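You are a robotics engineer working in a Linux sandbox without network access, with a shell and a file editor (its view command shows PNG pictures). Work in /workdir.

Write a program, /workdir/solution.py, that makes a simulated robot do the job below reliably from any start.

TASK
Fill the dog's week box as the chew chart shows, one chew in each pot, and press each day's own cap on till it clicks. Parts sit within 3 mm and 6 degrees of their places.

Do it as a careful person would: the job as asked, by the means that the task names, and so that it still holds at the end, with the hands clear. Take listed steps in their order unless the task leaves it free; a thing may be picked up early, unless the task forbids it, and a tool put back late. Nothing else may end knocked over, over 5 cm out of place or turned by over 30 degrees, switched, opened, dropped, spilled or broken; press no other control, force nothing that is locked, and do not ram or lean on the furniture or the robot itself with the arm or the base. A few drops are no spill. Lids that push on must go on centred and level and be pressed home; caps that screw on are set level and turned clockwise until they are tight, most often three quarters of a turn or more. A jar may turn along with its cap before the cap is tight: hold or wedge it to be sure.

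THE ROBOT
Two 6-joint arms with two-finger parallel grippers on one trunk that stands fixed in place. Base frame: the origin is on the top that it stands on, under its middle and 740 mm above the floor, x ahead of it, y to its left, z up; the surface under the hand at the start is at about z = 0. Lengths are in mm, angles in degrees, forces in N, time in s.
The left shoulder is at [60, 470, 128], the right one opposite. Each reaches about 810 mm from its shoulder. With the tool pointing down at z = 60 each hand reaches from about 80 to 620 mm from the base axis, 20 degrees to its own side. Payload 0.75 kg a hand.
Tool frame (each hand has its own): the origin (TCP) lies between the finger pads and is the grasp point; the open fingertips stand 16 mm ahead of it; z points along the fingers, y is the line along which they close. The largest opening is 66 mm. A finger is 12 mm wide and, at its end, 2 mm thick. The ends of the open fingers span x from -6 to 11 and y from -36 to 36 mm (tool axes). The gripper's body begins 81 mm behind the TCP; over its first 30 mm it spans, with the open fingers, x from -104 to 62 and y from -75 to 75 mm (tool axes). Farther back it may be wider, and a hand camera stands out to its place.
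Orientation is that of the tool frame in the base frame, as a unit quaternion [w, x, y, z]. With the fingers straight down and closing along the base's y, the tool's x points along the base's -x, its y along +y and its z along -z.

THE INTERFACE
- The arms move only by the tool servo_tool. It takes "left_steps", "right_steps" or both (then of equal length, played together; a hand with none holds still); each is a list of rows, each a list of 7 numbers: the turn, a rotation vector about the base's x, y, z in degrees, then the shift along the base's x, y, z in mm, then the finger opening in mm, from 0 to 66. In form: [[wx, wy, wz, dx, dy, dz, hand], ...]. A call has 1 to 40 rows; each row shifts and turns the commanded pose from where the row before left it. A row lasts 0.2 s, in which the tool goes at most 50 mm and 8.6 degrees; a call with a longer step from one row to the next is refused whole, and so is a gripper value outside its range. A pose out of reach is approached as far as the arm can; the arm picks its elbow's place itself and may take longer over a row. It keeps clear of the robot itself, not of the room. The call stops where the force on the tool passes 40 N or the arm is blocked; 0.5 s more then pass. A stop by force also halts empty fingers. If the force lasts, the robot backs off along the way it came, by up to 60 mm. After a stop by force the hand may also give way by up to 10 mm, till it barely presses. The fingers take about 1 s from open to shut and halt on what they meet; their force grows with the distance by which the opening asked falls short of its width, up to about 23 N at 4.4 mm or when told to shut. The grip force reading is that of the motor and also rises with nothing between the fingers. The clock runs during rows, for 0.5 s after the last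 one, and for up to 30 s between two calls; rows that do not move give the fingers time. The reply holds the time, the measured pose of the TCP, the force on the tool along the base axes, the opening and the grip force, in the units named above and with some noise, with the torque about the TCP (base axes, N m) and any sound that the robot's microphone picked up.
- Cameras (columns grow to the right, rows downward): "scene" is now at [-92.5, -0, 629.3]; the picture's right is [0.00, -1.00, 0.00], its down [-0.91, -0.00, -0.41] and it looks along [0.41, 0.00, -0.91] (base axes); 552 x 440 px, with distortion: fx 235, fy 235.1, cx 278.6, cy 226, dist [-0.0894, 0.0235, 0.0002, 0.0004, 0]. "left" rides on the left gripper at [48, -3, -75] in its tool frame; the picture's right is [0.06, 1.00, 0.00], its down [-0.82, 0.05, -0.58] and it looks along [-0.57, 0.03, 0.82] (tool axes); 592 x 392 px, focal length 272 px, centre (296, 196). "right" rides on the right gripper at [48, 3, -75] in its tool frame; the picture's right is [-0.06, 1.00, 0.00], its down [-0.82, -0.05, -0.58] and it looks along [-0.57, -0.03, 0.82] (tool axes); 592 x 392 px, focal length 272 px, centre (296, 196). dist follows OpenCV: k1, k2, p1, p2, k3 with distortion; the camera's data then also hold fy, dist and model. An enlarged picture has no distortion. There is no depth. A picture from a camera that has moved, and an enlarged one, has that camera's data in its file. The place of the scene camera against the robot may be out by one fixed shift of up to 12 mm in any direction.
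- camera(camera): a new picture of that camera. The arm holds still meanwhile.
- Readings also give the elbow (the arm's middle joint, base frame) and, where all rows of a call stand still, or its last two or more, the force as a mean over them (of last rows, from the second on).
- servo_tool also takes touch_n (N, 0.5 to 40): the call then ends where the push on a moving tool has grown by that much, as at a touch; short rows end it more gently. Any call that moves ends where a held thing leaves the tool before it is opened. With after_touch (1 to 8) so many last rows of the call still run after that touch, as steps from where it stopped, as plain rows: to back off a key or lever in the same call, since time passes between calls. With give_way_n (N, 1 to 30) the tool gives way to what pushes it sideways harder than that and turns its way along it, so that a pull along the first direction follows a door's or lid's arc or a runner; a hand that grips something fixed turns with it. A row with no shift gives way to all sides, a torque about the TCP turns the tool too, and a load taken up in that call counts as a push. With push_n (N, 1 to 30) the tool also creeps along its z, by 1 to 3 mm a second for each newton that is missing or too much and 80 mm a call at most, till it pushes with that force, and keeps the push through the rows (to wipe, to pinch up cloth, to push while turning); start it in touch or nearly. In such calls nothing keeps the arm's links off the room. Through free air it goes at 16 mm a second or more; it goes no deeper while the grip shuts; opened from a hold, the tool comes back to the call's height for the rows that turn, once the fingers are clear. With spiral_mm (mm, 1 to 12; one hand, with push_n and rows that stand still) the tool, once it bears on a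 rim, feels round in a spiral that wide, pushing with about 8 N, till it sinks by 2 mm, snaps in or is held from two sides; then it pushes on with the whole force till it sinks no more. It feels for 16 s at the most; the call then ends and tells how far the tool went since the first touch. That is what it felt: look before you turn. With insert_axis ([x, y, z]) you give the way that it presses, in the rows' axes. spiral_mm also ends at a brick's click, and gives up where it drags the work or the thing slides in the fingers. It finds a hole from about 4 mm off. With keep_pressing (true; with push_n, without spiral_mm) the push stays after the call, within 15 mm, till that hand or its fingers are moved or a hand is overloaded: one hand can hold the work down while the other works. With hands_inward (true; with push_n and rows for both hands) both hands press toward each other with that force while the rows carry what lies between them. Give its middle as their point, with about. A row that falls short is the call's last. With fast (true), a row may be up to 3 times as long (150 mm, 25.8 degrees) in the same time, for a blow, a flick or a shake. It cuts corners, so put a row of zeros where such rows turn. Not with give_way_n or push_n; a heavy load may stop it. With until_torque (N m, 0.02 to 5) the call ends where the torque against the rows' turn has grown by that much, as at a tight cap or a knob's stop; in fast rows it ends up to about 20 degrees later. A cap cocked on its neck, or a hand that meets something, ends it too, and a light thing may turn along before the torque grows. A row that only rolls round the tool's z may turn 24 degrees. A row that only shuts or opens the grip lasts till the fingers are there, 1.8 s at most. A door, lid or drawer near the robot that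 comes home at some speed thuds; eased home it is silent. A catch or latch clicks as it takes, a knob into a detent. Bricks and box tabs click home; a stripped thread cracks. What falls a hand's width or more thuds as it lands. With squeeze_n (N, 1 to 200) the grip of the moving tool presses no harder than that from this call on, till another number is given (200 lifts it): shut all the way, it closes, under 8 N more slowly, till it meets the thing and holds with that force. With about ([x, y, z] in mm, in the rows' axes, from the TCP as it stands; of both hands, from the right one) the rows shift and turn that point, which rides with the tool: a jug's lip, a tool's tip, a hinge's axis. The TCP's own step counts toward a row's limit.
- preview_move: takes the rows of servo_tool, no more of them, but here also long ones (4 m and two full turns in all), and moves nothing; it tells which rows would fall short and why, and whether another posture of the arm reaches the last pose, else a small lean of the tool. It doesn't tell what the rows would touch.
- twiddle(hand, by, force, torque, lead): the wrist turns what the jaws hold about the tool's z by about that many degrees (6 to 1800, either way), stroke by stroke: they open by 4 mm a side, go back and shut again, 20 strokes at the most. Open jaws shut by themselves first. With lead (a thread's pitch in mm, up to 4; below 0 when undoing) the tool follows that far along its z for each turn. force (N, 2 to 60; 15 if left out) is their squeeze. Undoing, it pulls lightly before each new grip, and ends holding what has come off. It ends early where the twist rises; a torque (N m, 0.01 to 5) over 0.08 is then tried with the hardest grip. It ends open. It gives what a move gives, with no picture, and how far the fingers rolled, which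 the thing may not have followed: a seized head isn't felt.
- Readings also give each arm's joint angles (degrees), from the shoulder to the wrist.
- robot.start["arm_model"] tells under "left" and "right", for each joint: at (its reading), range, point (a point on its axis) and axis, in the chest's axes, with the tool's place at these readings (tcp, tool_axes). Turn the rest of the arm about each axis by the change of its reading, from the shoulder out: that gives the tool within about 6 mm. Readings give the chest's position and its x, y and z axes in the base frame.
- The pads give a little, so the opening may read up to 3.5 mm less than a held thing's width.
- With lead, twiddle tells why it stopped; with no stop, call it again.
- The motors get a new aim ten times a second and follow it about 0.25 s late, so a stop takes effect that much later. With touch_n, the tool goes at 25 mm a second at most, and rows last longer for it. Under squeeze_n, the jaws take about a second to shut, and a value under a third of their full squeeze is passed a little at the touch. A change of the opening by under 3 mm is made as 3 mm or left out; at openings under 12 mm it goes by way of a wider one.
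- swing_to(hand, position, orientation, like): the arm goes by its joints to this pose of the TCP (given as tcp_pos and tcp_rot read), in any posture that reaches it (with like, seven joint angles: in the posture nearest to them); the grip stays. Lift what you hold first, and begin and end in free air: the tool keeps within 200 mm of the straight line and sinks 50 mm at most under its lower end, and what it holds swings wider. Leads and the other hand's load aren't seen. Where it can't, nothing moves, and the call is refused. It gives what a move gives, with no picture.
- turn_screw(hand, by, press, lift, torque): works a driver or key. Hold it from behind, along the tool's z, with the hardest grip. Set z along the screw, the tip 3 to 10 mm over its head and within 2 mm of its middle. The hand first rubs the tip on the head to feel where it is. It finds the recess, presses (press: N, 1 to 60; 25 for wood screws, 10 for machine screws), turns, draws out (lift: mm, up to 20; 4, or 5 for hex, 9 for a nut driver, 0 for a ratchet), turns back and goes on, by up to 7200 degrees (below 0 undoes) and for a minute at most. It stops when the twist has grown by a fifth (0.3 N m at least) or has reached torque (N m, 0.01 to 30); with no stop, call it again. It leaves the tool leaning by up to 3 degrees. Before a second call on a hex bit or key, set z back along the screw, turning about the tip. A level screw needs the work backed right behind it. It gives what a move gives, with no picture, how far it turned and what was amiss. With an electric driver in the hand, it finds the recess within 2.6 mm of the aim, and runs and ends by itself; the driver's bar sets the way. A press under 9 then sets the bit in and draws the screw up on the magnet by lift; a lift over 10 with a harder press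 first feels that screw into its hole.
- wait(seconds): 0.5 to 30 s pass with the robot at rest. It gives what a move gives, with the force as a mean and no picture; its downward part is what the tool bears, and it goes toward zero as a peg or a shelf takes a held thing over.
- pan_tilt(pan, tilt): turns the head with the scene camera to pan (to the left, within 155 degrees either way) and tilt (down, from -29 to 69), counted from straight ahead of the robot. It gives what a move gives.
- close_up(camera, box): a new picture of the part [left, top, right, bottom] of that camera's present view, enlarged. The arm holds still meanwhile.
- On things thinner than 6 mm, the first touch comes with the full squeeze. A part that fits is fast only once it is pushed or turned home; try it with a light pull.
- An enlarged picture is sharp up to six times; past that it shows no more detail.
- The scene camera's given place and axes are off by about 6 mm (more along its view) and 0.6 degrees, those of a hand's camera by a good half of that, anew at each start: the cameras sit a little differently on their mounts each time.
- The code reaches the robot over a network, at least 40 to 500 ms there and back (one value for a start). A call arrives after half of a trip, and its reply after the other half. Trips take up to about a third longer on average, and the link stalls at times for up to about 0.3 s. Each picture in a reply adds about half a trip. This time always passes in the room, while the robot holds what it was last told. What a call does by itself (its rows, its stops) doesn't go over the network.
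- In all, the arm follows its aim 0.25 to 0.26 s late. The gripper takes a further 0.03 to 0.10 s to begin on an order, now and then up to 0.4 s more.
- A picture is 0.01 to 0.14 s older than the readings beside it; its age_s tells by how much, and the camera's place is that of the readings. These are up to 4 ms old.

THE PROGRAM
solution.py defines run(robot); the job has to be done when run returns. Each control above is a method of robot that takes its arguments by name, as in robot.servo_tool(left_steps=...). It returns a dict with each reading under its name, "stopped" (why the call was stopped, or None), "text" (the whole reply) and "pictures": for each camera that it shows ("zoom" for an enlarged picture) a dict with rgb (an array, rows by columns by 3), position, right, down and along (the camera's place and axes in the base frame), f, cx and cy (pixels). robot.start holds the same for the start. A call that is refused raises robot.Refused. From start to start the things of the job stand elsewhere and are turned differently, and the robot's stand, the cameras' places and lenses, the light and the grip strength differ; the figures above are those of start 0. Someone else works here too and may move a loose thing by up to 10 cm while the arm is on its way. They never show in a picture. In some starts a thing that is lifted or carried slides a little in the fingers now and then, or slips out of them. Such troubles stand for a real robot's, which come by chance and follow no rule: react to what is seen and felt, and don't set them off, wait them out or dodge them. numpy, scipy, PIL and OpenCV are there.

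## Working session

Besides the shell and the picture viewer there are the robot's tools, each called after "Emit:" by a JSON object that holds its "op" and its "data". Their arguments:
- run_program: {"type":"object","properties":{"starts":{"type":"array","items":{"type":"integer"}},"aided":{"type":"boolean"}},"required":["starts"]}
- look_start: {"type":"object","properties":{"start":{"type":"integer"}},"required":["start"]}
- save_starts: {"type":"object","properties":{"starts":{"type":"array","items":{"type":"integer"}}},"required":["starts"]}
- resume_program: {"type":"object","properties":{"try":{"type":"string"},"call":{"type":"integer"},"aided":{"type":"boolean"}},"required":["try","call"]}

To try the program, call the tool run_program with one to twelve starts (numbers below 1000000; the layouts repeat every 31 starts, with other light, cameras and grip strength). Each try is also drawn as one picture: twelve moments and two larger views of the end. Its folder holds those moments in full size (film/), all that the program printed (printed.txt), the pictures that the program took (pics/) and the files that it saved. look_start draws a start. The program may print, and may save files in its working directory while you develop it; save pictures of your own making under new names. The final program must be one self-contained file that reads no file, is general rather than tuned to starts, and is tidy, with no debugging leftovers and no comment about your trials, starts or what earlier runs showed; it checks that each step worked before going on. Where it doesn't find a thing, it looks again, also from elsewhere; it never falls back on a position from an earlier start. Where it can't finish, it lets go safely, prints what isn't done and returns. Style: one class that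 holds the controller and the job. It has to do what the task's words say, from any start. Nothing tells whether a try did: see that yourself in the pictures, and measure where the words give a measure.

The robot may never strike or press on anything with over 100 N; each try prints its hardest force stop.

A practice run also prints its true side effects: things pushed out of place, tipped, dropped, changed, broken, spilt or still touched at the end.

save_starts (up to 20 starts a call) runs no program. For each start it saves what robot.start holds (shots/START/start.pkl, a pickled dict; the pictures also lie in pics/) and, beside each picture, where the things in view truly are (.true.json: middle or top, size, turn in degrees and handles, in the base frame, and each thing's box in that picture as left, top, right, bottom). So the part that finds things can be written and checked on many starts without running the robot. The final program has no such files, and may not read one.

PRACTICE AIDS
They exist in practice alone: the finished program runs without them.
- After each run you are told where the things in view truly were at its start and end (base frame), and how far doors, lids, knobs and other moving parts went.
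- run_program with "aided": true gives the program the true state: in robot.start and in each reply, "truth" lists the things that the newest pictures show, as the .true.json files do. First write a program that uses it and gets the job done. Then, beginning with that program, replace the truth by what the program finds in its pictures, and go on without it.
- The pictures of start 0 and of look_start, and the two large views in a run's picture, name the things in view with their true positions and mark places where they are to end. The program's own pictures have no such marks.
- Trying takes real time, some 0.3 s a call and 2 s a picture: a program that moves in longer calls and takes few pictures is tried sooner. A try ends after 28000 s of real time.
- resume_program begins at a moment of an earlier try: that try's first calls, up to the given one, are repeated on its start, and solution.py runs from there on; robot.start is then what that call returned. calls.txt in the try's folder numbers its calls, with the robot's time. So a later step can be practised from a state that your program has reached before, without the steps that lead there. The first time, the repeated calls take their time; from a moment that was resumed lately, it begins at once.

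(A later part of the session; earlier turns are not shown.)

```bash
cd /workdir && sed -n 1,420p src/c_job.py
```

```text
# ---------------------------------------------------------------- the controller and the job

def require(condition, trouble):
    if not condition:
        raise RuntimeError(trouble)


def make_arm(start, name):
    model, tool = start["arm_model"][name], read_pose(start, name)
    points = np.array(model["point"])
    arm = SimpleNamespace(name=name, side=1 if name == "left" else -1, shoulder=points[1] + start["chest position"],
                          links=np.linalg.norm(np.diff([points[1], points[3], points[5], model["tcp"]], axis=0), axis=1))
    # The commanded pose and what each joint's command needs on top of the angle that it is to read.
    arm.command, arm.bias = pose(tool_axes(0), tool[:3, 3] + (0, 0, 6)), np.zeros(6)
    arm.drive_doubt = np.diag(np.r_[3, 3, 6, np.full(3, 0.2 * DEG), np.full(6, 0.4 * DEG)] ** 2)
    # The errors of the six joint readings, then the scene camera's shift in x and y.
    arm.offsets, arm.offset_doubt = np.zeros(8), np.diag(np.r_[JOINT_DOUBT, 10, 10] ** 2)
    arm.given_mount = arm.mount = inv(tool) @ picture_pose(start["pictures"][name])
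    arm.gains, arm.finger_shifts = white_balance(start["pictures"][name]), []
    arm.opening, arm.held, arm.grasp, arm.parked, arm.sighted = 66.0, None, None, False, False
    return arm


def make_thing(kind, colour, place):
    return SimpleNamespace(kind=kind, colour=colour, pose=place, name="week box" if kind == "box" else f"{colour} {kind}")


def best_of(ways):
    """The stance that costs least."""
    return min(ways.values(), key=lambda way: way[0])[1]


def square_yaws(thing):
    """The yaws at which the fingers meet a chew's flat sides, or leave a tilted cap's slant as it is."""
    if thing.kind == "cap":
        uphill = np.arctan2(thing.pose[1, 2], thing.pose[0, 2])
        return uphill + np.array([-15, 0, 15, 165, 180, 195]) * DEG if tilt_of(thing.pose) > 12 * DEG else []
    sides, width, corner = CHEWS[thing.colour]
    return yaw_of(thing.pose) + np.arange(sides) * 2 * np.pi / sides if corner < width / 2 else []


def upright_lean(arm):
    """The tool's lean at which the held thing is upright."""
    return np.arctan2(-arm.grasp[0, 2], -arm.grasp[2, 2])


def between_fingers(grasp):
    """A cap's pose in the tool's frame as the fingers leave it: centred, and tilted only about the closing line."""
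    axes = rot_y(np.arctan2(grasp[0, 2], grasp[2, 2]))
    middle = np.array([0, 0, HEIGHT / 2])
    return pose(axes, apply(grasp, middle) * (1, 0, 1) - axes @ middle)


class WeekBoxJob:
    """Surveys the table, does one step with the hand camera's help, and surveys again.

    A step that does not work raises RuntimeError; the hand then lets go safely and the step is planned anew.
    """

    def __init__(self, robot):
        self.robot = robot
        self.arms = [make_arm(robot.start, name) for name in ("left", "right")]
        self.pan = self.box = self.chart = self.dish = self.bare_box = None
        self.menu, self.loose = [None] * 7, []
        self.filled, self.occupied, self.capped, self.clicked = set(), set(), set(), set()
        self.clicks = 0
        self.note(robot.start)

    # ------------------------------------------------------------ moving the soft joints

    def note(self, reply):
        self.reply = reply
        self.clicks += "snap" in str(reply.get("heard"))
        for arm in self.arms:
            arm.q = inverse(arm, read_pose(reply, arm.name))
            arm.width = reply[arm.name + "_gripper_width"]

    def send(self, arm, aims, **options):
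        """Command these joint angles, one after the other."""
        rows = []
        for aim in aims:
            tool = forward(arm, aim)
            turn = turn_of(tool[:3, :3] @ arm.command[:3, :3].T) / DEG
            shift = tool[:3, 3] - arm.command[:3, 3]
            count = int(max(np.linalg.norm(turn) / 8.4, np.linalg.norm(shift) / 49)) + 1
            rows += [[*map(float, turn / count), *map(float, shift / count), float(arm.opening)]] * count
            arm.command = tool
        arm.parked = False
        for first in range(0, len(rows), 40):
            self.note(self.robot.servo_tool(**{arm.name + "_steps": rows[first:first + 40]}, **options))
            if self.reply["stopped"]:
                arm.command = forward(arm, arm.q)
                arm.drive_doubt = arm.drive_doubt + np.diag(np.r_[np.full(3, 4), np.full(3, DEG), np.zeros(6)] ** 2)
                break

    def aim(self, arm, q, way=0):
        """The command that brings the joints to q when they come this way; with no way it keeps them there."""
        return q + sag(q) + arm.bias + way * FRICTION

    def learn(self, arm, aim, way, doubt, travel):
        """Learn, from where the joints have come to rest, where the command lies and what they need."""
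        drift = (0.02 * DEG) ** 2 + (0.0006 * travel) ** 2
        arm.drive_doubt = arm.drive_doubt + np.diag(np.r_[np.zeros(6), np.full(6, drift)])
        slopes = np.c_[-np.linalg.inv(point_slopes(arm, aim)), np.eye(6)]
        gain = arm.drive_doubt @ slopes.T @ np.linalg.inv(slopes @ arm.drive_doubt @ slopes.T + np.diag(doubt ** 2))
        step = gain @ (aim - self.aim(arm, arm.q, way))
        arm.drive_doubt = arm.drive_doubt - gain @ slopes @ arm.drive_doubt
        arm.command = pose(rot(step[3:6]) @ arm.command[:3, :3], arm.command[:3, 3] + step[:3])
        arm.bias = arm.bias + step[6:]

    def follow(self, arm, path, learn=True):
        """Go through these joint readings and come to rest at the last."""
        way, aims, start = np.zeros(6), [], arm.q
        for before, q in zip([start, *path], path):
            way = np.where(np.abs(q - before) > 0.01 * DEG, np.sign(q - before), way)
            if not aims:
                aims.append(self.aim(arm, before, 0.8 * way))
            aims.append(self.aim(arm, q, way))
        self.send(arm, aims + aims[-1:] * 4 + [self.aim(arm, path[-1])])
        travel = np.abs(path[-1] - start).sum()
        drift = (0.02 * DEG) ** 2 + min(0.004 * travel, 0.2 * DEG) ** 2
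        arm.offset_doubt = arm.offset_doubt + np.diag(np.r_[np.full(6, drift), 0, 0])
        require(not self.reply["stopped"], f"the {arm.name} arm stopped: {self.reply['stopped']}")
        if learn:
            crept = np.sign(arm.q - start) * (np.abs(arm.q - start) > 0.08 * DEG)
            doubt = np.where(way, SCATTER, np.where(crept, 1.5 * SCATTER, 2 * FRICTION + DEG))
            self.learn(arm, aims[-1], np.where(way, way, crept), doubt, travel)

    def tool(self, arm, q=None):
        """Where the tool truly is, now or at these readings."""
        return pose(place=(*arm.offsets[6:], 0)) @ forward(arm, (arm.q if q is None else q) + arm.offsets[:6])

    def joints(self, arm, tool):
        """The readings at which the tool truly has this pose."""
        return inverse(arm, pose(place=(*-arm.offsets[6:], 0)) @ tool) - arm.offsets[:6]

    def slopes(self, arm, point):
        return point_slopes(arm, arm.q + arm.offsets[:6], point)

    def move(self, arm, last):
        """Go to these readings along a straight line, slowing toward its end."""
        ends = [forward(arm, q)[:3, 3] for q in (arm.q, last)]
        count = int(max(np.linalg.norm(ends[1] - ends[0]) / 20, np.abs(last - arm.q).max() / (6 * DEG))) + 1
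        shares = np.r_[np.arange(1, count), count - 0.4, count - 0.1, count] / count
        self.follow(arm, [inverse(arm, pose(forward(arm, arm.q + share * (last - arm.q))[:3, :3],
                                            ends[0] + share * (ends[1] - ends[0]))) for share in shares])

    def lift(self, arm, height, learn=True):
        """Raise or lower the hand by the shoulder alone, while friction holds all other joints still."""
        turn = height / self.slopes(arm, GRIP)[2, 1]
        shares = np.linspace(0, 1, int(abs(turn) / (0.6 * DEG)) + 2)[1:]
        self.follow(arm, [arm.q + np.eye(6)[1] * share * turn for share in shares], learn)

    def rise(self, arm, z):
        """Take the grip point straight up to z, or by the shoulder where the arm is stretched."""
        height = z - apply(self.tool(arm), GRIP)[2]
        if height > 8 and arm.q[2] < 60 * DEG:
            self.lift(arm, height)
        elif height > 8:
            self.move(arm, self.joints(arm, pose(place=(0, 0, height)) @ self.tool(arm)))

    def hover(self, arm, goal, height):
        """Go to where the shoulder alone can lower the tool to the goal."""
        q = self.joints(arm, goal)
        self.move(arm, q - np.eye(6)[1] * height / np.hypot(*(goal[:3, 3] - arm.shoulder)[:2]))

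    def line_up(self, arm, point, target, tolerance):
        """Steer a point of the tool over a target, for the shoulder to lower it; returns how far it has to go.

        point and target are asked anew after each correction, so they may look again.
        """
        for tries_left in range(6, -1, -1):
            goal, held = target(), point()
            q = arm.q.copy()
            for _ in range(2):
                slopes = point_slopes(arm, q + arm.offsets[:6], held)[:3]
                q[1] += (goal - apply(self.tool(arm, q), held))[2] / slopes[2, 1]
            miss = goal - apply(self.tool(arm, q), held)
            _log('line_up', miss[:2])  # DEV
            if np.linalg.norm(miss) < tolerance * (1 if tries_left > 2 else 1.5) or not tries_left:
                require(np.linalg.norm(miss) < 3 * tolerance, f"the {arm.name} hand does not get to its place")
                return apply(self.tool(arm), held)[2] - goal[2]
            joints = [0, 1, 2] if np.linalg.norm(miss) > 3 else [1, 3, 4] if np.sin(q[4]) > 0.5 else [0, 1, 4]
            q[joints] += np.linalg.solve(slopes[:, joints], miss)
            self.follow(arm, [np.r_[q[0], arm.q[1], q[2:]]])

    def lower(self, arm, point, z, learn=True):
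        """Bring a point of the tool to the height z by the shoulder."""
        for _ in range(3):
            height = z - apply(self.tool(arm), point)[2]
            if abs(height) < 1.2:
                break
            self.lift(arm, height, learn)

    def push(self, arm, point, force):
        """Press straight down with this force at a point of the tool."""
        torques = self.slopes(arm, point)[2] * -force
        aim = self.aim(arm, arm.q, np.tanh(torques / STIFFNESS / FRICTION * 4))
        first = inverse(arm, arm.command)
        self.send(arm, [first + share * (aim + torques / STIFFNESS - first) for share in (0.33, 0.67, 1, 1, 1)])

    def relax(self, arm):
        self.send(arm, [self.aim(arm, arm.q)] * 2)

    def grip(self, arm, opening, **options):
        arm.opening = float(np.clip(opening, 0, 66))
        self.send(arm, [inverse(arm, arm.command)] * 2, **options)

    # ------------------------------------------------------------ seeing with the hand's camera

    def hand_view(self, arm, points=None):
        """A picture from the hand, enlarged round these world points, with the camera's true pose."""
        if points is None:
            picture = self.robot.camera(camera=arm.name)["pictures"][arm.name]
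        else:
            plain = make_view(self.robot.start["pictures"][arm.name], arm.gains)
            pixels = project(plain, apply(inv(self.tool(arm) @ arm.mount), points))
            half = np.minimum(max(np.ptp(pixels, axis=0) / plain.size) * plain.size / 2 + (18, 12), plain.size / 2)
            middle = np.clip((pixels.max(0) + pixels.min(0)) / 2, half, plain.size - half)
            box = [int(edge) for edge in np.r_[middle - half, middle + half]]
            picture = self.robot.close_up(camera=arm.name, box=box)["pictures"]["zoom"]
        view = make_view(picture, arm.gains)
        if points is None and not arm.held and arm.width > 20:
            self.find_mount(arm, view)
        view.pose = self.tool(arm) @ arm.mount
        view.covers = [apply(inv(arm.mount), finger_shape(side, arm.width - 1)) for side in (-1, 1)]
        return view

    def find_mount(self, arm, view):
        """Refine where the camera sits against the fingertips that it sees."""
        arm.finger_shifts = arm.finger_shifts[-20:] + [find_fingers(view, inv(arm.given_mount), arm.width)]
        shifts, trust = (np.array(column) for column in zip(*arm.finger_shifts))
        agree = trust / (1 + ((shifts[:, None] - shifts) ** 2).sum(2)) ** 2
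        weights = agree[(agree.sum(1) * trust ** 0.5).argmax()]
        middle = weights @ shifts / weights.sum()
        weights = trust / (1 + ((shifts - middle) ** 2).sum(1) / 2) ** 2
        arm.mount = arm.given_mount @ pose(place=-weights @ shifts / weights.sum())

    def parts(self, thing, placing=None):
        if thing.kind == "box":
            return box_parts(inv(placing)[:3, 3], self.capped)
        return [(cap_shape() if thing.kind == "cap" else chew_shape(thing.colour), thing.colour)]

    def locate(self, arm, thing, view, reach=0.0):
        """Fit a standing thing in a hand's view; this refines both its place and the arm's offsets."""
        covers = view.covers + ([apply(inv(arm.mount) @ arm.grasp, self.parts(arm.held)[0][0])] if arm.held else [])
        expected = placing = inv(view.pose) @ thing.pose
        parts = self.parts(thing, placing)
        own = np.r_[np.full(2, 6 if reach > 5 else 1.5), 0.2, 0.1 * DEG, 0.1 * DEG, (1.5 if reach else 0.3) * DEG]
        if reach:
            sides = CHEWS[thing.colour][0] if thing.kind == "chew" else None
            turns = np.arange(-180, 180, 45) / sides if sides else (-3, 0, 3) if thing.kind == "box" else (0,)
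            placing = best_shift(view, parts, placing, covers, reach, np.array(turns) * DEG)
        if thing.kind == "chew":
            expected, own[5] = expected @ pose(rot_z(yaw_of(inv(expected) @ placing))), 10 * DEG
        slopes = np.c_[self.slopes(arm, apply(inv(self.tool(arm)), thing.pose[:3, 3])), np.eye(6)[:, :2]]
        slopes = -np.kron(np.eye(2), (view.pose @ expected)[:3, :3].T) @ slopes
        spread = slopes @ arm.offset_doubt @ slopes.T + np.diag(own ** 2)
        fit = fit_outline(view, parts, placing, expected, spread, covers, (10, 6, 4, 3) if reach else (6, 4, 3))
        if fit.share < 0.5:
            return False
        gain = arm.offset_doubt @ slopes.T @ np.linalg.inv(spread)
        arm.offsets = arm.offsets + gain @ step_of(inv(expected) @ fit.placing)
        arm.offset_doubt = arm.offset_doubt - gain @ (spread - np.linalg.inv(np.linalg.inv(spread) + fit.weight)) @ gain.T
        view.pose = self.tool(arm) @ arm.mount
        thing.pose = level_pose(view.pose @ fit.placing, thing.pose[2, 3])
        return True

    def locate_tilted(self, thing, view):
        """Fit a cap that need not stand level in a hand's view."""
        fit = find_cap(view, thing.colour, inv(view.pose) @ thing.pose)
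        if fit.found:
            thing.pose = view.pose @ fit.placing
            thing.pose[2, 3] = max(thing.pose[2, 3] - 1, CAP_RADIUS * np.sin(tilt_of(thing.pose)))
            _log('tilted', thing.pose[:3, 3], tilt_of(thing.pose) / DEG, fit.score)  # DEV
        return fit.found

    def locate_held(self, arm, view):
        """Fit the held thing in a hand's view; this refines how it sits between the fingers."""
        if arm.held.kind == "cap":
            fit = fit_cap(view, arm.held.colour, inv(arm.mount) @ between_fingers(arm.grasp), (3.5, 0.8, 3.5), (1.2, 4))
            fit = fit if fit.found else find_cap(view, arm.held.colour, fit.placing)
            arm.grasp = arm.mount @ fit.placing if fit.found else arm.grasp
            return fit.found
        expected, parts = inv(arm.mount) @ arm.grasp, self.parts(arm.held)
        spread = np.diag(np.r_[2, 2, 1.5, 1.5 * DEG, 1.5 * DEG, 5 * DEG] ** 2)
        fit = fit_outline(view, parts, expected, expected, spread, view.covers, (10, 6, 4, 3))
        if fit.share < 0.7:
            slid = best_shift(view, parts, expected, view.covers, 10, (0,))
            again = fit_outline(view, parts, slid, expected, spread * 9, view.covers, (16, 10, 6, 4, 3))
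            fit = again if again.share > fit.share + 0.1 else fit
        if fit.share > 0.5:
            arm.grasp = arm.mount @ fit.placing
        return fit.share > 0.5

    def holds(self, arm):
        least, most = HOLDS[arm.held.kind].widths
        return least < arm.width < most

    def look(self, arm, thing, reach=0.0, enlarged=False):
        """Find a thing, and what the hand holds, in a new picture from the hand."""
        view = self.hand_view(arm, ring(32 if thing.kind == "cap" else 21, 8, 12) + thing.pose[:3, 3] if enlarged else None)
        if arm.held:
            require(self.holds(arm), f"the {arm.held.name} has left the fingers")
            require(self.locate_held(arm, view) or arm.held.kind == "chew", f"the {arm.held.name} sits askew in the fingers")
        standing = thing.kind != "cap" or thing.pose[2, 3] <= DISH_FLOOR and tilt_of(thing.pose) < DEG
        found = standing and (self.locate(arm, thing, view, reach) or reach < 10 and self.locate(arm, thing, view, 10))
        require(found or thing.kind == "cap" and self.locate_tilted(thing, view), f"the {thing.name} is not where it was")
        arm.sighted = True
        return view

    def chew_in_pot(self, view, day):
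        return chew_shown(view, apply(self.box.pose, np.vstack([ring(r, 29, 12, pot_middle(day)) for r in (2, 5, 8)])))

    def cap_is_seated(self, view, day):
        """Whether the day's cap lies level and centred on its pot."""
        expected = inv(view.pose) @ self.box.pose @ pose(place=pot_middle(day, CAP_SEAT + 2))
        fit = fit_cap(view, DAYS[day], expected, (3.5, 3.5, 3), (4, 4))
        fit = fit if fit.found else find_cap(view, DAYS[day], expected)
        require(fit.found, f"the {DAYS[day]} cap is not on its pot")
        off = inv(expected) @ fit.placing
        _log('seat', day, off[:3, 3], tilt_of(off) / DEG, fit.found)  # DEV
        return np.hypot(*off[:2, 3]) < 2.2 and off[2, 3] < 4 and tilt_of(off) < 5 * DEG

    # ------------------------------------------------------------ seeing with the scene camera

    def scene_view(self, pan):
        if pan != self.pan:
            self.note(self.robot.pan_tilt(pan=pan, tilt=60))
            self.pan, self.bare_box = pan, None
        tiles = [self.robot.close_up(camera="scene", box=[left, top, left + 240, top + 200])["pictures"]["zoom"]
                 for top in (16, 200) for left in (0, 156, 312)]
        picture = join_tiles(tiles)
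        return make_view(picture, white_balance(picture))

    def survey(self):
        """Find the box, the chart, the dish and the loose caps and chews, with both arms out of the way."""
        for arm in self.arms:
            self.park(arm)
        for pan in (0, 25, -25):
            view = self.scene_view(pan)
            box, chart = find_box(view, self.capped, self.box and self.box.pose), find_chart(view)
            self.chart = self.chart if chart is None else chart
            if chart is not None:
                self.menu = [known or read for known, read in zip(self.menu, read_chart(view, chart))]
            if box is not None and all(self.menu):
                break
        require(box is not None, "the week box is not to be seen")
        require(self.chart is not None, "the chew chart is not to be seen")
        self.box = make_thing("box", "wood", box)
        self.capped = {day for day in range(7) if self.cap_on_pot(view, day)}
        self.occupied = {day for day in set(range(7)) - self.capped if self.chew_in_pot(view, day)}
        above = self.table_top(view)
        dish = find_dish(above)
        self.dish = self.dish if dish is None else dish
        self.loose = []
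        self.collect(above)
        self.capped |= {day for day in self.clicked if DAYS[day] in self.missing()}
        self.clicked &= self.capped
        on_box = from_above(view, box @ pose(place=(0, 0, 28)), np.array(BOARD_HALF) + 30, [])
        if not self.missing():
            self.bare_box = on_box
        elif self.bare_box:
            self.collect(news(on_box, self.bare_box))
        _surveyed(self, view)  # DEV

    def table_top(self, view):
        """A view laid on the table, without the box and the chart."""
        box = np.vstack([points for points, _ in box_parts(np.zeros(3), self.capped)]) * (1.02, 1.08, 1)
        covers = [apply(self.box.pose, box), apply(self.chart, chart_parts()[0][0])]
        return from_above(view, pose(place=(360, -20, 10)), (400, 640),
                          [apply(inv(view.pose), points) for points in covers] + view.covers)

    def missing(self):
        """How many things of each colour are still needed and have not been found."""
        wanted = Counter(DAYS[day] for day in range(7) if day not in self.capped)
        wanted.update(self.menu[day] for day in range(7) if day not in self.filled and self.menu[day])
        return wanted - Counter(thing.colour for thing in self.loose)

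    def collect(self, above):
        """Add the missing things that a view from above shows to the loose ones."""
        for colour, count in sorted(self.missing().items(), key=lambda item: (item[0] in CHEWS, item[0] == "joint")):
            kind = "chew" if colour in CHEWS else "cap"
            spots = [spot for spot in find_spots(above, colour) if not self.explained(spot, kind)]
            self.loose += [make_thing(kind, colour, pose(place=(*spot[:2], self.floor(spot, kind)))) for spot in spots[:count]]

    def search(self, colour):
        """Look for a missing thing from the hands, one part of the table after the other."""
        for arm in self.arms:
            self.park(self.arms[arm is self.arms[0]])
            for bearing in np.array([-10, -50, -85]) * arm.side * DEG:
                ways = self.stances(arm, arm.shoulder + rot_z(bearing) @ (340, 0, 40), arm.width, self.obstacles(arm))
                if ways and colour in self.missing():
                    self.travel(arm, best_of(ways))
                    self.collect(self.table_top(self.hand_view(arm)))

    def cap_on_pot(self, view, day):
        top = np.vstack([ring(r, CAP_SEAT + HEIGHT, 16, pot_middle(day)) for r in (12, 16)])
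        tints = sample(view.tints, project(view, apply(inv(view.pose) @ self.box.pose, top))[None])[0]
        return likeness(tints, DAYS[day]).mean() > 0.45

    def explained(self, spot, kind):
        """Whether a spot of colour belongs to a thing already found, or is a chew in a pot."""
        places = [(thing.pose[:3, 3], 30 if thing.kind == "cap" else 14) for thing in self.loose]
        places += [(apply(self.box.pose, pot_middle(day)), POT_BORE) for day in range(7) if kind == "chew"]
        return any(np.hypot(*(spot - place)[:2]) < reach for place, reach in places)

    def on_dish(self, place):
        return self.dish is not None and (np.abs(apply(inv(self.dish), place)[:2]) < DISH_HALF).all()

    def floor(self, place, kind):
        """The height at which a thing's foot is to be expected at this place."""
        if (np.abs(apply(inv(self.box.pose), place)[:2]) < np.array(BOARD_HALF) + (10 if kind == "cap" else 2)).all():
            return CAP_SEAT + 4 if kind == "cap" else BOARD_TOP
        return DISH_FLOOR if self.on_dish(place) else 0.0

    # ------------------------------------------------------------ planning

    def obstacles(self, arm, target=None, pot=None):
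        """All that the hand has to keep off when it works on the target thing or on a day's pot."""
```

```bash
cd /workdir && sed -n 420,900p src/c_job.py
```

```text
        """All that the hand has to keep off when it works on the target thing or on a day's pot."""
        shift = np.r_[arm.offsets[6:], 0]
        found = [post(shift, 53, 25, 4), post(shift - (20, 0, 0), 28, 600, 8), post(shift, 2000, -8, 1)]
        for other in self.arms:
            found += [post(other.shoulder + shift, 108, 20, 4), post(other.shoulder + shift, 72, 170, 8)]
        if self.chart is not None:
            slope, half = 1 / np.tan(CHART_LEAN), (CHART_SIZE[0] / 2, CHART_DEPTH / 2)
            found.append(block(self.chart @ pose(place=(0, half[1], 0)), half, 5, 2 + half[1] * slope, 8, slope))
        return np.array(found + self.low_things(target, pot))

    def low_things(self, target=None, pot=None):
        found = [post(thing.pose[:3, 3], CAP_RADIUS if thing.kind == "cap" else 10, thing.pose[2, 3] + HEIGHT, 3)
                 for thing in self.loose if thing is not target]
        if self.dish is not None and not (target and self.on_dish(target.pose[:3, 3])):
            found.append(block(self.dish, DISH_HALF, 10, 12, 3))
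        if self.box:
            found.append(block(self.box.pose, BOARD_HALF, 4, BOARD_TOP, 3))
            found += [post(apply(self.box.pose, pot_middle(day)), *((CAP_RADIUS, 45) if day in self.capped else (POT_RADIUS, POT_TOP)), 2)
                      for day in range(7) if day != pot]
        return found

    def effort(self, arm, stance, opening, obstacles):
        """How near a stance comes to obstacles and to the ends of the joints' ranges."""
        tool = stance_pose(stance)
        q = self.joints(arm, tool)
        strain = np.exp(np.minimum(np.maximum(JOINT_RANGE[0] - q, q - JOINT_RANGE[1]) / JOINT_MARGIN, 5)).sum()
        if strain > 3:
            return TOO_TIGHT * strain
        room = np.maximum(*gaps(apply(tool, hand_points(round(opening))), obstacles)).min(1) / obstacles[:, 8]
        return TOO_TIGHT * (strain + np.exp(-max(room.min(), -5)))

    def stances(self, arm, place, opening, obstacles, yaws=YAWS, leans=LEANS):
        """For each lean that works, the cost and stance of the best way to have the grip point at a place."""
        bearing, best = np.arctan2(*(place - arm.shoulder)[1::-1]), {}
        for lean in leans:
            for roll in wrap(np.asarray(yaws) - bearing):
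                stance = np.r_[place, bearing + roll, lean]
                effort = self.effort(arm, stance, opening, obstacles)
                if effort < TOO_TIGHT:
                    effort = max(effort, self.effort(arm, at_height(stance, CARRY_HEIGHT), opening, obstacles))
                cost = effort + (lean / (24 * DEG)) ** 2 + 0.15 * roll ** 2
                if effort < TOO_TIGHT and cost < best.get(lean, (np.inf,))[0]:
                    best[lean] = (cost, stance)
        return best

    def grips(self, arm, thing, place=None, **choices):
        """The ways to hold a thing, where it stands or with its foot at another place."""
        hold = HOLDS[thing.kind]
        point = apply(thing.pose if place is None else pose(place=place), (0, 0, hold.height))
        return self.stances(arm, point, hold.opening, self.obstacles(arm, thing), **choices)

    def pot_stances(self, arm, day, z, opening):
        place = apply(self.box.pose, pot_middle(day, z))
        return self.stances(arm, place, opening, self.obstacles(arm, pot=day), YAWS + yaw_of(self.box.pose))

    def cheapest(self, picks, puts):
        """The best carry, given each arm's ways to pick a thing and to put it: cost, arm and both stances."""
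        carries = [(pick[lean][0] + put[lean][0], arm, pick[lean][1], put[lean][1])
                   for arm, pick, put in zip(self.arms, picks, puts) for lean in pick if lean in put]
        return min(carries, key=lambda carry: carry[0], default=(np.inf, None, None, None))

    def free_spots(self, near, count):
        """Places on the bare mat with room round them, spread out and the nearest first."""
        grid = np.array([(x, y, 0.0) for x in range(120, 481, 20) for y in range(-400, 401, 20)])
        room = gaps(grid, np.delete(self.obstacles(self.arms[0]), 2, 0))[0].min(0)
        spots = []
        for spot in grid[np.argsort(np.linalg.norm(grid - near, axis=1) - 4 * np.minimum(room, 70))]:
            if len(spots) < count and room[(grid == spot).all(1)] > 48 and all(np.linalg.norm(spot - other) > 55 for other in spots):
                spots.append(spot)
        return spots

    def plan(self, things, day):
        """Which of these things to take toward the day's pot, and how: straight there or first to the mat."""
        hold = HOLDS[things[0].kind]
        puts = [self.pot_stances(arm, day, CAP_SEAT + 1 + hold.height, hold.opening - 8) for arm in self.arms]
        picks = [[self.grips(arm, thing) for arm in self.arms] for thing in things]
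        plans = [(*self.cheapest(pick, puts), thing, True) for thing, pick in zip(things, picks)]
        if min(plan[0] for plan in plans) > 3:
            for spot in self.free_spots((250, 0, 0), 12):
                there = [self.grips(arm, things[0], spot, yaws=YAWS[::2]) for arm in self.arms]
                onward = 3 + self.cheapest(there, puts)[0]
                for thing, pick in zip(things, picks):
                    cost, *carry = self.cheapest(pick, there)
                    plans.append((cost + onward, *carry, thing, False))
        best = min(plans, key=lambda plan: plan[0])
        _log('plan', day, things[0].name, best[0], best[1] and best[1].name, best[2], best[3], best[5])  # DEV
        require(np.isfinite(best[0]), f"no hand can take the {things[0].name} to its pot")
        return best[1:]

    def route(self, arm, goal, day=None):
        """Stances on a clear way to the goal that takes a held thing over the bare mat where it can."""
        def unwound(stance):
            bearing = np.arctan2(*(stance[:3] - arm.shoulder)[1::-1])
            return np.r_[stance[:3], bearing + wrap(stance[3] - bearing), stance[4]]

        def spaced(corners):
            pace = 24 if arm.held else 36
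            legs = [np.linspace(first, last, int(max(np.linalg.norm((last - first)[:3]) / pace,
                                                     np.linalg.norm((last - first)[3:]) / (7 * DEG))) + 2)[1:]
                    for first, last in zip(corners, corners[1:])]
            return np.vstack(legs)

        start, goal = unwound(stance_of(self.tool(arm))), unwound(goal)
        ends = [[goal]] + [[goal + np.r_[side * self.box.pose[:3, 1], 0, 0], goal] for side in (-65, 55) if day is not None]
        stops = [[]]
        for bearing in np.arange(-100, 41, 20) * arm.side * DEG:
            for radius in (270, 360, 450):
                place = arm.shoulder[:2] + rot_z(bearing)[:2, 0] * radius
                stops += [[np.r_[place, (start[2] + goal[2]) / 2, yaw, 0]] for yaw in (start[3], (start[3] + goal[3]) / 2, goal[3])]
        obstacles, below = self.obstacles(arm, arm.held), np.array(self.low_things(arm.held))
        paths = [spaced([start, *stop, *end]) for stop in stops for end in ends]
        costs = [0.1 * len(path) + (0.4 * (gaps(path, below)[0].min(0) < 15).sum() if arm.held else 0) for path in paths]
        opening = max(arm.width, arm.opening)
        least = max(self.effort(arm, stance, opening, obstacles) for stance in (start, goal))
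        best = (np.inf, None)
        for number in np.argsort(costs):
            if costs[number] + 2 * least >= best[0] - 0.2:
                break
            worst = least
            for stance in paths[number]:
                worst = max(worst, self.effort(arm, stance, opening, obstacles))
                if costs[number] + 2 * worst >= best[0] or worst > max(TOO_TIGHT, least + 1):
                    break
            else:
                best = (costs[number] + 2 * worst, paths[number])
        require(best[1] is not None, f"the {arm.name} hand has no clear way")
        _log('route', len(best[1]), 'cost %.1f least %.1f' % (best[0], least))  # DEV
        return best[1]

    def travel(self, arm, goal, day=None):
        path = [self.joints(arm, stance_pose(stance)) for stance in self.route(arm, goal, day)]
        before = ([arm.q] + path)[-2]
        self.follow(arm, path[:-1] + [before + share * (path[-1] - before) for share in (0.6, 0.9, 1)])

    def park(self, arm):
        if not arm.parked:
            self.rise(arm, LOOK_HEIGHT)
            outward = arm.side * 30 * DEG
            arm.opening = HOLDS["cap"].opening
            self.travel(arm, np.r_[arm.shoulder + rot_z(outward) @ (240, 0, 62), outward, 0])
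            if not arm.finger_shifts:
                self.hand_view(arm)
            arm.parked = True

    def approach(self, arm, stance, thing):
        """Bring the empty hand over a stance and find the thing from there."""
        self.park(self.arms[arm is self.arms[0]])
        if not arm.sighted:
            self.travel(arm, at_height(stance, LOOK_HEIGHT + 20))
            self.look(arm, thing, 34)
        self.travel(arm, at_height(stance, LOOK_HEIGHT if thing.kind == "cap" else CARRY_HEIGHT))
        return self.look(arm, thing, 20)

    # ------------------------------------------------------------ handling things

    def pick(self, arm, thing, stance):
        hold = HOLDS[thing.kind]
        arm.opening = hold.opening
        self.approach(arm, stance, thing)

        def over(height):
            return np.r_[apply(thing.pose, (0, 0, hold.height)) + (0, 0, height), stance[3:]]
        clear = 26 if thing.pose[2, 3] <= DISH_FLOOR else 34
        self.move(arm, self.joints(arm, stance_pose(over(clear))))
        self.look(arm, thing, 4, enlarged=True)
        ways = (self.grips(arm, thing, yaws=square_yaws(thing), leans=stance[4:])
                or self.grips(arm, thing, yaws=stance[3:4], leans=stance[4:]) or self.grips(arm, thing))
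        require(ways, f"there is no room for the fingers beside the {thing.name}")
        planned, stance = stance, best_of(ways)
        turn = np.abs(wrap(stance[3:] - planned[3:])).max()
        if turn > 50 * DEG:
            self.rise(arm, CARRY_HEIGHT)
            self.travel(arm, at_height(stance, CARRY_HEIGHT))
        if turn > DEG:
            self.move(arm, self.joints(arm, stance_pose(over(clear - 6))))
            self.look(arm, thing, 4, enlarged=True)
        self.hover(arm, stance_pose(over(0)), 8)
        self.line_up(arm, lambda: GRIP, lambda: over(0)[:3], 1.2)
        self.lower(arm, GRIP, over(0)[2])
        _log('at grip', apply(inv(self.tool(arm)), over(0)[:3]) - GRIP)  # DEV
        self.grip(arm, 0, squeeze_n=hold.squeeze)
        arm.held, arm.grasp = thing, inv(self.tool(arm)) @ thing.pose
        if thing.kind == "cap":
            arm.grasp = between_fingers(arm.grasp)
        arm.grasp[1, 3] = 0
        require(self.holds(arm), f"the fingers missed the {thing.name}")
        self.rise(arm, CARRY_HEIGHT)
        require(self.holds(arm), f"the {thing.name} has left the fingers")

    def holding(self, arm, stance, place):
        """The tool's pose near a stance that has the held thing upright with its foot at a place."""
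        axes = tool_axes(*stance[3:])
        turn = np.cross(axes @ arm.grasp[:3, 2], (0, 0, 1))
        axes = rot(turn * min(1, 12 * DEG / (np.linalg.norm(turn) + 1e-9))) @ axes
        return pose(axes, place - axes @ arm.grasp[:3, 3])

    def release(self, arm, gap):
        """Open by a gap and go clear above what was held."""
        self.grip(arm, arm.width + gap, squeeze_n=200)
        arm.held = None
        self.lift(arm, 26)

    def let_down(self, arm, floor):
        """Lower the held thing till its lowest point is at this height, and let it go."""
        slant = CAP_RADIUS * np.sin(tilt_of(self.tool(arm) @ arm.grasp))
        self.lower(arm, arm.grasp[:3, 3], floor + slant, learn=False)
        self.release(arm, 14)

    def set_down(self, arm, stance):
        self.travel(arm, at_height(stance, CARRY_HEIGHT))
        require(self.holds(arm), f"the {arm.held.name} has left the fingers")
        self.locate_held(arm, self.hand_view(arm))
        self.hover(arm, self.holding(arm, stance, np.r_[stance[:2], 0]), 12)
        self.let_down(arm, 0)

    def over_pot(self, arm, day, z, tolerance):
        """Line the held thing up for the shoulder to lower its foot to the height z in the pot's middle."""
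        def target():
            self.look(arm, self.box)
            return apply(self.box.pose, pot_middle(day, z))
        return self.line_up(arm, lambda: arm.grasp[:3, 3], target, tolerance)

    def bring(self, arm, day, stance, z, height):
        """Carry the held thing to hover over its place at the height z in the day's pot."""
        self.travel(arm, at_height(stance, CARRY_HEIGHT), day)
        self.look(arm, self.box, 20)
        require(arm.held.kind == "chew" or abs(upright_lean(arm) - stance[4]) < 13 * DEG,
                f"the {arm.held.name} sits askew in the fingers")
        self.hover(arm, self.holding(arm, stance, apply(self.box.pose, pot_middle(day, z))), height)

    def put_in_pot(self, arm, day, stance):
        self.bring(arm, day, stance, 28, 18)
        self.over_pot(arm, day, POT_TOP, 1.5)
        self.lower(arm, arm.grasp[:3, 3], POT_TOP + 4)
        self.over_pot(arm, day, POT_TOP - 3, 1.2)
        self.lower(arm, arm.grasp[:3, 3], 28, learn=False)
        _log('at release', apply(inv(self.box.pose) @ self.tool(arm), arm.grasp[:3, 3]) - pot_middle(day, 0))  # DEV
        self.release(arm, 8)
        self.grip(arm, HOLDS["chew"].opening)
        require(self.chew_in_pot(self.look(arm, self.box), day) == self.menu[day], f"no chew shows in {DAYS[day]}'s pot")
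        self.filled.add(day)

    def put_on_pot(self, arm, day, stance):
        self.bring(arm, day, stance, 40, 10)
        self.over_pot(arm, day, 42, 1.0)
        clicks = self.clicks
        for _ in range(3):
            self.lower(arm, arm.grasp[:3, 3], 40)
            self.over_pot(arm, day, POT_TOP - 0.5, 0.6)
            self.lower(arm, arm.grasp[:3, 3], CAP_SEAT + 2.5, learn=False)
            self.look(arm, self.box)
            cap = pose(place=-pot_middle(day, 0)) @ inv(self.box.pose) @ self.tool(arm) @ arm.grasp
            _log('engaged', cap[:3, 3], tilt_of(cap) / DEG)  # DEV
            caught = cap[2, 3] < POT_TOP - 2.5 or cap[2, 3] < POT_TOP - 0.7 and np.hypot(*cap[:2, 3]) < 1.2
            if self.clicks > clicks or caught and tilt_of(cap) < 6 * DEG:
                break
        else:
            raise RuntimeError(f"the {DAYS[day]} cap does not go over its pot")
        self.release(arm, 14)
        self.capped.add(day)
        if self.clicks > clicks:
            self.clicked.add(day)

    def visit(self, day):
        """Bring an empty hand over the day's pot; returns the arm, its stance for pressing and its view."""
        ways = [(cost + (arm.parked or abs(wrap(stance[3] - stance_of(self.tool(arm))[3])) / 2), arm, stance)
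                for arm in self.arms for cost, stance in self.pot_stances(arm, day, CAP_SEAT + HEIGHT + 6, 6).values()]
        require(ways, f"no hand reaches {DAYS[day]}'s pot")
        _, arm, stance = min(ways, key=lambda way: way[0])
        arm.opening = HOLDS["cap"].opening
        return arm, stance, self.approach(arm, stance, self.box)

    def press(self, arm, day, stance):
        """Press the cap that lies on the day's pot with the shut fingertips till it clicks."""
        top = CAP_SEAT + HEIGHT + 1
        self.grip(arm, 6, squeeze_n=200)
        point, axes = TIP + (np.clip(stance[4] / DEG, -4, 4), 0, 0), tool_axes(*stance[3:])

        def target():
            self.look(arm, self.box)
            return apply(self.box.pose, pot_middle(day, top))
        self.hover(arm, pose(axes, apply(self.box.pose, pot_middle(day, top)) - axes @ point), 9)
        self.lift(arm, -self.line_up(arm, lambda: point, target, 1.2), learn=False)
        clicks = self.clicks
        for force in range(8, 44, 4):
            self.push(arm, point, force)
            _log('push', force, apply(inv(self.box.pose) @ self.tool(arm), point) - pot_middle(day, 0), self.reply[arm.name + '_force'])  # DEV
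            if self.clicks > clicks or self.reply["stopped"]:
                break
        self.relax(arm)
        self.lift(arm, 25, learn=False)
        require(self.clicks > clicks, f"the {DAYS[day]} cap does not click")
        self.clicked.add(day)

    def recover(self):
        """Set down on the mat what a hand still holds."""
        for arm in self.arms:
            if arm.held:
                self.grip(arm, 0)
                if not self.holds(arm):
                    arm.held = None
                    self.grip(arm, arm.width + 10, squeeze_n=200)
                    continue
                self.rise(arm, CARRY_HEIGHT)
                self.locate_held(arm, self.hand_view(arm))
                lean = np.clip(upright_lean(arm), LEANS[0], LEANS[-1])
                spots = self.free_spots(apply(self.tool(arm), GRIP), 8)
                ways = {number: way for number, spot in enumerate(spots)
                        for way in self.grips(arm, arm.held, spot, leans=[lean]).values()}
                require(ways, f"there is no room to set the {arm.held.name} down")
                self.set_down(arm, best_of(ways))

    def withdraw(self, arm):
        """Put down, where it is, what could not be taken anywhere else, and take the hand away."""
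        if arm.held:
            below = np.array(self.low_things(arm.held))
            beside = gaps(apply(self.tool(arm), [GRIP]), below)[0][:, 0]
            self.let_down(arm, below[beside < CAP_RADIUS, 6].max(initial=0))
        self.park(arm)

    # ------------------------------------------------------------ the job

    def fetch(self, colour, day, put):
        if not any(thing.colour == colour for thing in self.loose):
            self.search(colour)
        things = [thing for thing in self.loose if thing.colour == colour]
        require(things, f"no loose {colour} {'chew' if colour in CHEWS else 'cap'} is to be seen")
        things = [thing for thing in things if thing.pose[2, 3] > DISH_FLOOR] or things
        arm, pick, place, thing, direct = self.plan(things, day)
        self.pick(arm, thing, pick)
        if direct:
            put(arm, day, place)
        else:
            self.set_down(arm, place)
        self.loose = [other for other in self.loose if other is not thing]

    def fill(self, day):
        chew = self.menu[day]
        require(chew, f"the chart's row for {DAYS[day]} is not to be read")
        if day in self.occupied or chew in self.missing():
            there = self.chew_in_pot(self.visit(day)[2], day)
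            require(there in (None, chew), f"a {there} chew lies in {DAYS[day]}'s pot")
            if there:
                self.filled.add(day)
                return
        self.fetch(chew, day, self.put_in_pot)

    def close(self, day):
        if day not in self.capped:
            self.fetch(DAYS[day], day, self.put_on_pot)
        if day in self.capped - self.clicked:
            arm, stance, view = self.visit(day)
            if self.cap_is_seated(view, day):
                self.press(arm, day, stance)
            else:
                print(f"The {DAYS[day]} cap lies askew and is put on anew.")
                self.capped.discard(day)
                self.loose.append(make_thing("cap", DAYS[day], self.box.pose @ pose(place=pot_middle(day, CAP_SEAT + 4))))
                self.fetch(DAYS[day], day, self.put_on_pot)

    def next_step(self, setbacks):
        """All chews come first, then the caps, from the right arm outward; a step that failed waits its turn."""
        days = sorted(range(7), key=lambda day: np.linalg.norm(apply(self.box.pose, pot_middle(day)) - self.arms[1].shoulder))
        for action, due in ((self.fill, set(days) - self.filled), (self.close, self.filled - self.clicked)):
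            steps = [(action, day) for day in days if day in due and setbacks[action, day] < 6]
            if steps:
                return min(steps, key=lambda step: setbacks[step] // 2)
        return None

    def work(self):
        setbacks = Counter()
        for _ in range(80):
            step = None
            try:
                self.recover()
                self.survey()
                step = self.next_step(setbacks)
                if step is None:
                    break
                step[0](step[1])
            except (RuntimeError, self.robot.Refused) as trouble:
                print(f"Trying again: {trouble}.")
                _log('TROUBLE', trouble)  # DEV
                setbacks[step] += 1
                if setbacks[None] > 8:
                    break
        for arm in self.arms:
            try:
                self.withdraw(arm)
            except (RuntimeError, self.robot.Refused) as trouble:
                print(f"The {arm.name} hand stays where it is: {trouble}.")
        undone = [f"{DAYS[day]}'s {'cap' if day in self.filled else 'chew and cap'}" for day in range(7) if day not in self.clicked]
        print("Not done: " + ", ".join(undone) + "." if undone else "The week box is filled and closed.")


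def run(robot):
    WeekBoxJob(robot).work()
```

```bash
cd /workdir && cat dev/full.py dev/drop.py dev/build.sh dev/ed.py dev/fm.py dev/seq.py dev/hist.py dev/lib.py; ls runs/016_start28 | head -30
```

```text
def run(robot):
    robot=_Rec(robot);t=_time.time();job=WeekBoxJob(robot)
    try: job.work()
    except Exception: log('CRASH',_tb.format_exc());print(_tb.format_exc()[-600:])
    finally: log('END calls',len(robot.log),'real',_time.time()-t,'sim',job.reply['time_s']);robot.save();_pk.dump(_FITS,open('fits.pkl','wb'))
# practice only: opens the fingers at random moments of a carry, to exercise the recovery from a lost hold
def run(robot):
    robot=_Rec(robot);t=_time.time();job=WeekBoxJob(robot);R=np.random.default_rng(int(abs(robot.start['left_tcp_pos'][0]*10)+abs(robot.start['right_tcp_pos'][1]*10)));S=dict(held=None,at=-1,n=0,count=0)
    plain=robot.servo_tool
    def servo(**k):
        key='left_steps' if 'left_steps' in k else 'right_steps';arm=job.arms[key[0]=='r']
        if arm.held is not S['held']:
            S.update(held=arm.held,n=0,at=R.choice([0,1,1,1,1,2,2,3,4]) if arm.held and R.random()<.3 and S['count']<5 else -1)
        if arm.held and k[key][-1][6]==0:
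            if S['n']==S['at']:
                rows=[list(r) for r in k[key]];i=int(R.uniform(.2,1)*max(len(rows)-6,1));S['count']+=1
                for r in rows[i:i+5]: r[6]=float(arm.width+7)
                k[key]=rows;log('DROP',arm.held.name,'call',S['n'],'row',i,'of',len(rows));print('[test drop]',arm.held.name,S['n'])
            S['n']+=1
        return plain(**k)
    robot.servo_tool=servo
    try: job.work()
    except Exception: log('CRASH',_tb.format_exc());print(_tb.format_exc()[-600:])
    finally: log('END calls',len(robot.log),'real',_time.time()-t,'sim',job.reply['time_s']);robot.save();_pk.dump(_FITS,open('fits.pkl','wb'))
#!/bin/bash
# dev/build.sh [extra dev files]; with none, the final program (lines marked DEV are left out)
cd /workdir
if [ $# -gt 0 ]; then cat src/[a-c]_*.py dev/rec.py "$@" > solution.py
else cat src/[a-c]_*.py | grep -v '# DEV$' > solution.py; fi
python3 -m py_compile solution.py && wc -l solution.py
A,B,C='/workdir/src/a_geom.py','/workdir/src/b_vision.py','/workdir/src/c_job.py'
def sub(f,a,b):
    s=open(f).read();assert s.count(a)==1,(f,a[:60],s.count(a));open(f,'w').write(s.replace(a,b))
def between(f,a,b,new):
    s=open(f).read();assert s.count(a)==1,(f,a[:60],s.count(a));i=s.index(a);j=s.index(b,i) if b else len(s);open(f,'w').write(s[:i]+new+s[j:])
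# fm.py run:call[:k] ... : whole k-th fit overlays (last fit at or before the call)
import sys,glob,cv2
sys.path.insert(0,'dev');from mont import mont
ims=[]
for a in sys.argv[1:]:
    r,n,*k=a.split(':');F=sorted(glob.glob(f'runs/{r}/fit_*.jpg'));m=max(int(f.split('fit_')[1][:4]) for f in F if int(f.split('fit_')[1][:4])<=int(n))
    im=cv2.imread([f for f in F if f'fit_{m:04d}_' in f][int(k[0]) if k else -1]);cv2.putText(im,r[9:],(4,40),0,.6,(0,255,255),2);ims.append(im)
cv2.imwrite('dev/m.png',mont(ims,min(4,len(ims)),460))
# seq.py run first last : log lines, forces and the held cap's truth between two calls
import sys,re
from lib import *
d,a,b=sys.argv[1],int(sys.argv[2]),int(sys.argv[3]);L=load(d,False);T={}
for l in open(d+'/dev.txt'):
    m=re.match(r'\[(\d+)\] (.*)',l)
    if m and not m[2].startswith(('fit wood','scene fit','route')): T.setdefault(int(m[1]),[]).append(re.sub(r'\s+',' ',m[2])[:95])
key=sys.argv[4] if len(sys.argv)>4 else None
for n in range(a,b+1):
    c,k,r,_=L[n];s=''
    if c=='servo_tool':
        arm='left' if 'left_steps' in k else 'right';s=f"{len(k[arm+'_steps'])}r p={np.array(r[arm+'_tcp_pos'])} F={np.array(r[arm+'_force']).round()} w={r[arm+'_gripper_width']}"
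    elif key:
        s=' '.join(f"T{t['centre']} t{t['tilt']}" for t in r.get('truth',[]) if key in t['name'])
    if s or n in T: print(n,re.sub(r'\s+',' ',s),'|'.join(T.get(n,[])))
# hist.py run key first last : when the truth of things with this name changes
import sys
from lib import *
L=load(sys.argv[1],False);seen=[];a,b=int(sys.argv[3]),int(sys.argv[4])
for n,l in enumerate(L[:b+1]):
    for t in l[2].get('truth',[]):
        if sys.argv[2] in t['name']:
            k=(*t['centre'],t['tilt'])
            if not any(np.abs(np.subtract(k,s)).max()<3 for s in seen):
                seen.append(k)
                if n>=a: print(n,t['name'][:3],*map(int,t['centre']),'t%d'%t['tilt'],end='; ')
print()
import glob
exec(''.join(open(f).read() for f in sorted(glob.glob('/workdir/src/[ab]_*.py'))))
from load import load
from mont import mont
np.set_printoptions(linewidth=200,suppress=True,precision=2)
def read_pose(r,name): return pose(Rotation.from_quat(np.roll(r[name+'_tcp_rot'],-1)).as_matrix(),r[name+'_tcp_pos'])
def draw(view,fit,k=1):
    im=np.clip(view.rgb[:,:,::-1]*1.3,0,255).astype(np.uint8).copy()
    if k!=1: im=cv2.resize(im,None,fx=k,fy=k)
    if hasattr(fit,'dbg'):
        for u,ok in zip(project(view,apply(fit.placing,fit.dbg[0])),fit.dbg[2]): cv2.circle(im,tuple(np.round(((u+.5)*k-.5)*16).astype(int)),18,(0,255,0) if ok else (255,0,255),-1,cv2.LINE_AA,4)
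    return im

_log=_capfit=lambda *a:None
calls.txt
dev.txt
film
film.png
fit_0013_0003.jpg
fit_0015_0004.jpg
fit_0017_0005.jpg
fit_0023_0006.jpg
fit_0039_0009.jpg
fit_0041_0010.jpg
fit_0043_0011.jpg
fit_0050_0012.jpg
fit_0050_0013.jpg
fit_0052_0014.jpg
fit_0052_0015.jpg
fit_0054_0016.jpg
fit_0054_0017.jpg
fit_0056_0018.jpg
fit_0056_0019.jpg
fit_0061_0020.jpg
fit_0071_0023.jpg
fit_0081_0026.jpg
fit_0091_0029.jpg
fit_0101_0032.jpg
fit_0111_0035.jpg
fit_0121_0038.jpg
fit_0131_0041.jpg
fit_0141_0044.jpg
fit_0151_0047.jpg
fit_0161_0050.jpg
```

```bash
cd /workdir && for s in 25 27 28 32 37 41; do echo "== $s"; grep -E "TROUBLE|DROP" runs/016_start$s/dev.txt | cut -c1-130 | head -24; done
```

```text
== 25
[26] TROUBLE the week box is not where it was
[182] DROP skin chew call 0 row 1 of 11
[183] TROUBLE the skin chew has left the fingers
[242] DROP joint chew call 3 row 0 of 7
[244] TROUBLE the joint chew has left the fingers
[276] DROP flea chew call 1 row 6 of 17
[278] TROUBLE the flea chew has left the fingers
[298] TROUBLE the flea chew has left the fingers
[318] TROUBLE the flea chew has left the fingers
[371] DROP saturday cap call 0 row 1 of 11
[372] TROUBLE the saturday cap has left the fingers
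[394] DROP saturday cap call 2 row 1 of 9
[396] TROUBLE the saturday cap has left the fingers
[772] TROUBLE the saturday cap does not go over its pot
[831] TROUBLE the saturday cap does not go over its pot
[894] TROUBLE the saturday cap does not go over its pot
[950] TROUBLE the saturday cap does not go over its pot
== 27
[98] TROUBLE the skin chew is not where it was
[394] DROP friday cap call 4 row 0 of 7
[477] DROP wednesday cap call 2 row 1 of 9
[479] TROUBLE the wednesday cap has left the fingers
[564] DROP monday cap call 2 row 1 of 9
[566] TROUBLE the monday cap has left the fingers
[589] TROUBLE the monday cap sits askew in the fingers
[620] DROP sunday cap call 3 row 0 of 7
[622] TROUBLE the sunday cap has left the fingers
[646] TROUBLE the sunday cap sits askew in the fingers
[714] DROP sunday cap call 1 row 8 of 16
[716] TROUBLE the sunday cap has left the fingers
[726] TROUBLE no hand can take the sunday cap to its pot
[732] TROUBLE no hand can take the sunday cap to its pot
[738] TROUBLE no hand can take the sunday cap to its pot
== 28
[71] TROUBLE the skin chew is not where it was
[81] TROUBLE the skin chew is not where it was
[91] TROUBLE the joint chew is not where it was
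[101] TROUBLE the joint chew is not where it was
[111] TROUBLE the joint chew is not where it was
[121] TROUBLE the joint chew is not where it was
[131] TROUBLE the skin chew is not where it was
[141] TROUBLE the skin chew is not where it was
[151] TROUBLE the joint chew is not where it was
[161] TROUBLE the joint chew is not where it was
[171] TROUBLE the flea chew is not where it was
[181] TROUBLE the flea chew is not where it was
[191] TROUBLE the skin chew is not where it was
[201] TROUBLE the skin chew is not where it was
[211] TROUBLE the joint chew is not where it was
[221] TROUBLE the joint chew is not where it was
[231] TROUBLE the joint chew is not where it was
[241] TROUBLE the joint chew is not where it was
[251] TROUBLE the skin chew is not where it was
[261] TROUBLE the skin chew is not where it was
[271] TROUBLE the joint chew is not where it was
[281] TROUBLE the joint chew is not where it was
[291] TROUBLE the flea chew is not where it was
[301] TROUBLE the flea chew is not where it was
== 32
[90] DROP skin chew call 4 row 0 of 7
[92] TROUBLE the skin chew has left the fingers
[287] DROP saturday cap call 0 row 2 of 11
[288] TROUBLE the saturday cap has left the fingers
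[308] DROP saturday cap call 2 row 1 of 9
[310] TROUBLE the saturday cap has left the fingers
[382] DROP thursday cap call 3 row 0 of 7
[384] TROUBLE the thursday cap has left the fingers
[423] DROP wednesday cap call 2 row 1 of 9
[425] TROUBLE the wednesday cap has left the fingers
[448] TROUBLE the fingers missed the wednesday cap
[660] TROUBLE the week box is not where it was
[757] TROUBLE the wednesday cap does not click
[782] TROUBLE the wednesday cap does not click
[1006] TROUBLE the wednesday cap sits askew in the fingers
== 37
[121] TROUBLE the joint chew is not where it was
[131] TROUBLE the joint chew is not where it was
[248] TROUBLE the joint chew is not where it was
[258] TROUBLE the joint chew is not where it was
[268] TROUBLE the joint chew is not where it was
[278] TROUBLE the joint chew is not where it was
[302] DROP saturday cap call 2 row 2 of 9
[304] TROUBLE the saturday cap has left the fingers
[327] DROP saturday cap call 1 row 11 of 20
[329] TROUBLE the saturday cap has left the fingers
[522] DROP sunday cap call 2 row 1 of 11
[548] DROP sunday cap call 2 row 2 of 9
[550] TROUBLE the sunday cap has left the fingers
[591] TROUBLE no loose saturday cap is to be seen
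[611] TROUBLE no loose saturday cap is to be seen
[631] TROUBLE no loose saturday cap is to be seen
[651] TROUBLE no loose saturday cap is to be seen
== 41
[111] TROUBLE the joint chew is not where it was
[207] DROP joint chew call 1 row 4 of 20
[209] TROUBLE the joint chew has left the fingers
[221] TROUBLE the joint chew is not where it was
[268] TROUBLE the joint chew is not where it was
[278] TROUBLE the joint chew is not where it was
[288] TROUBLE the joint chew is not where it was
[298] TROUBLE the joint chew is not where it was
```

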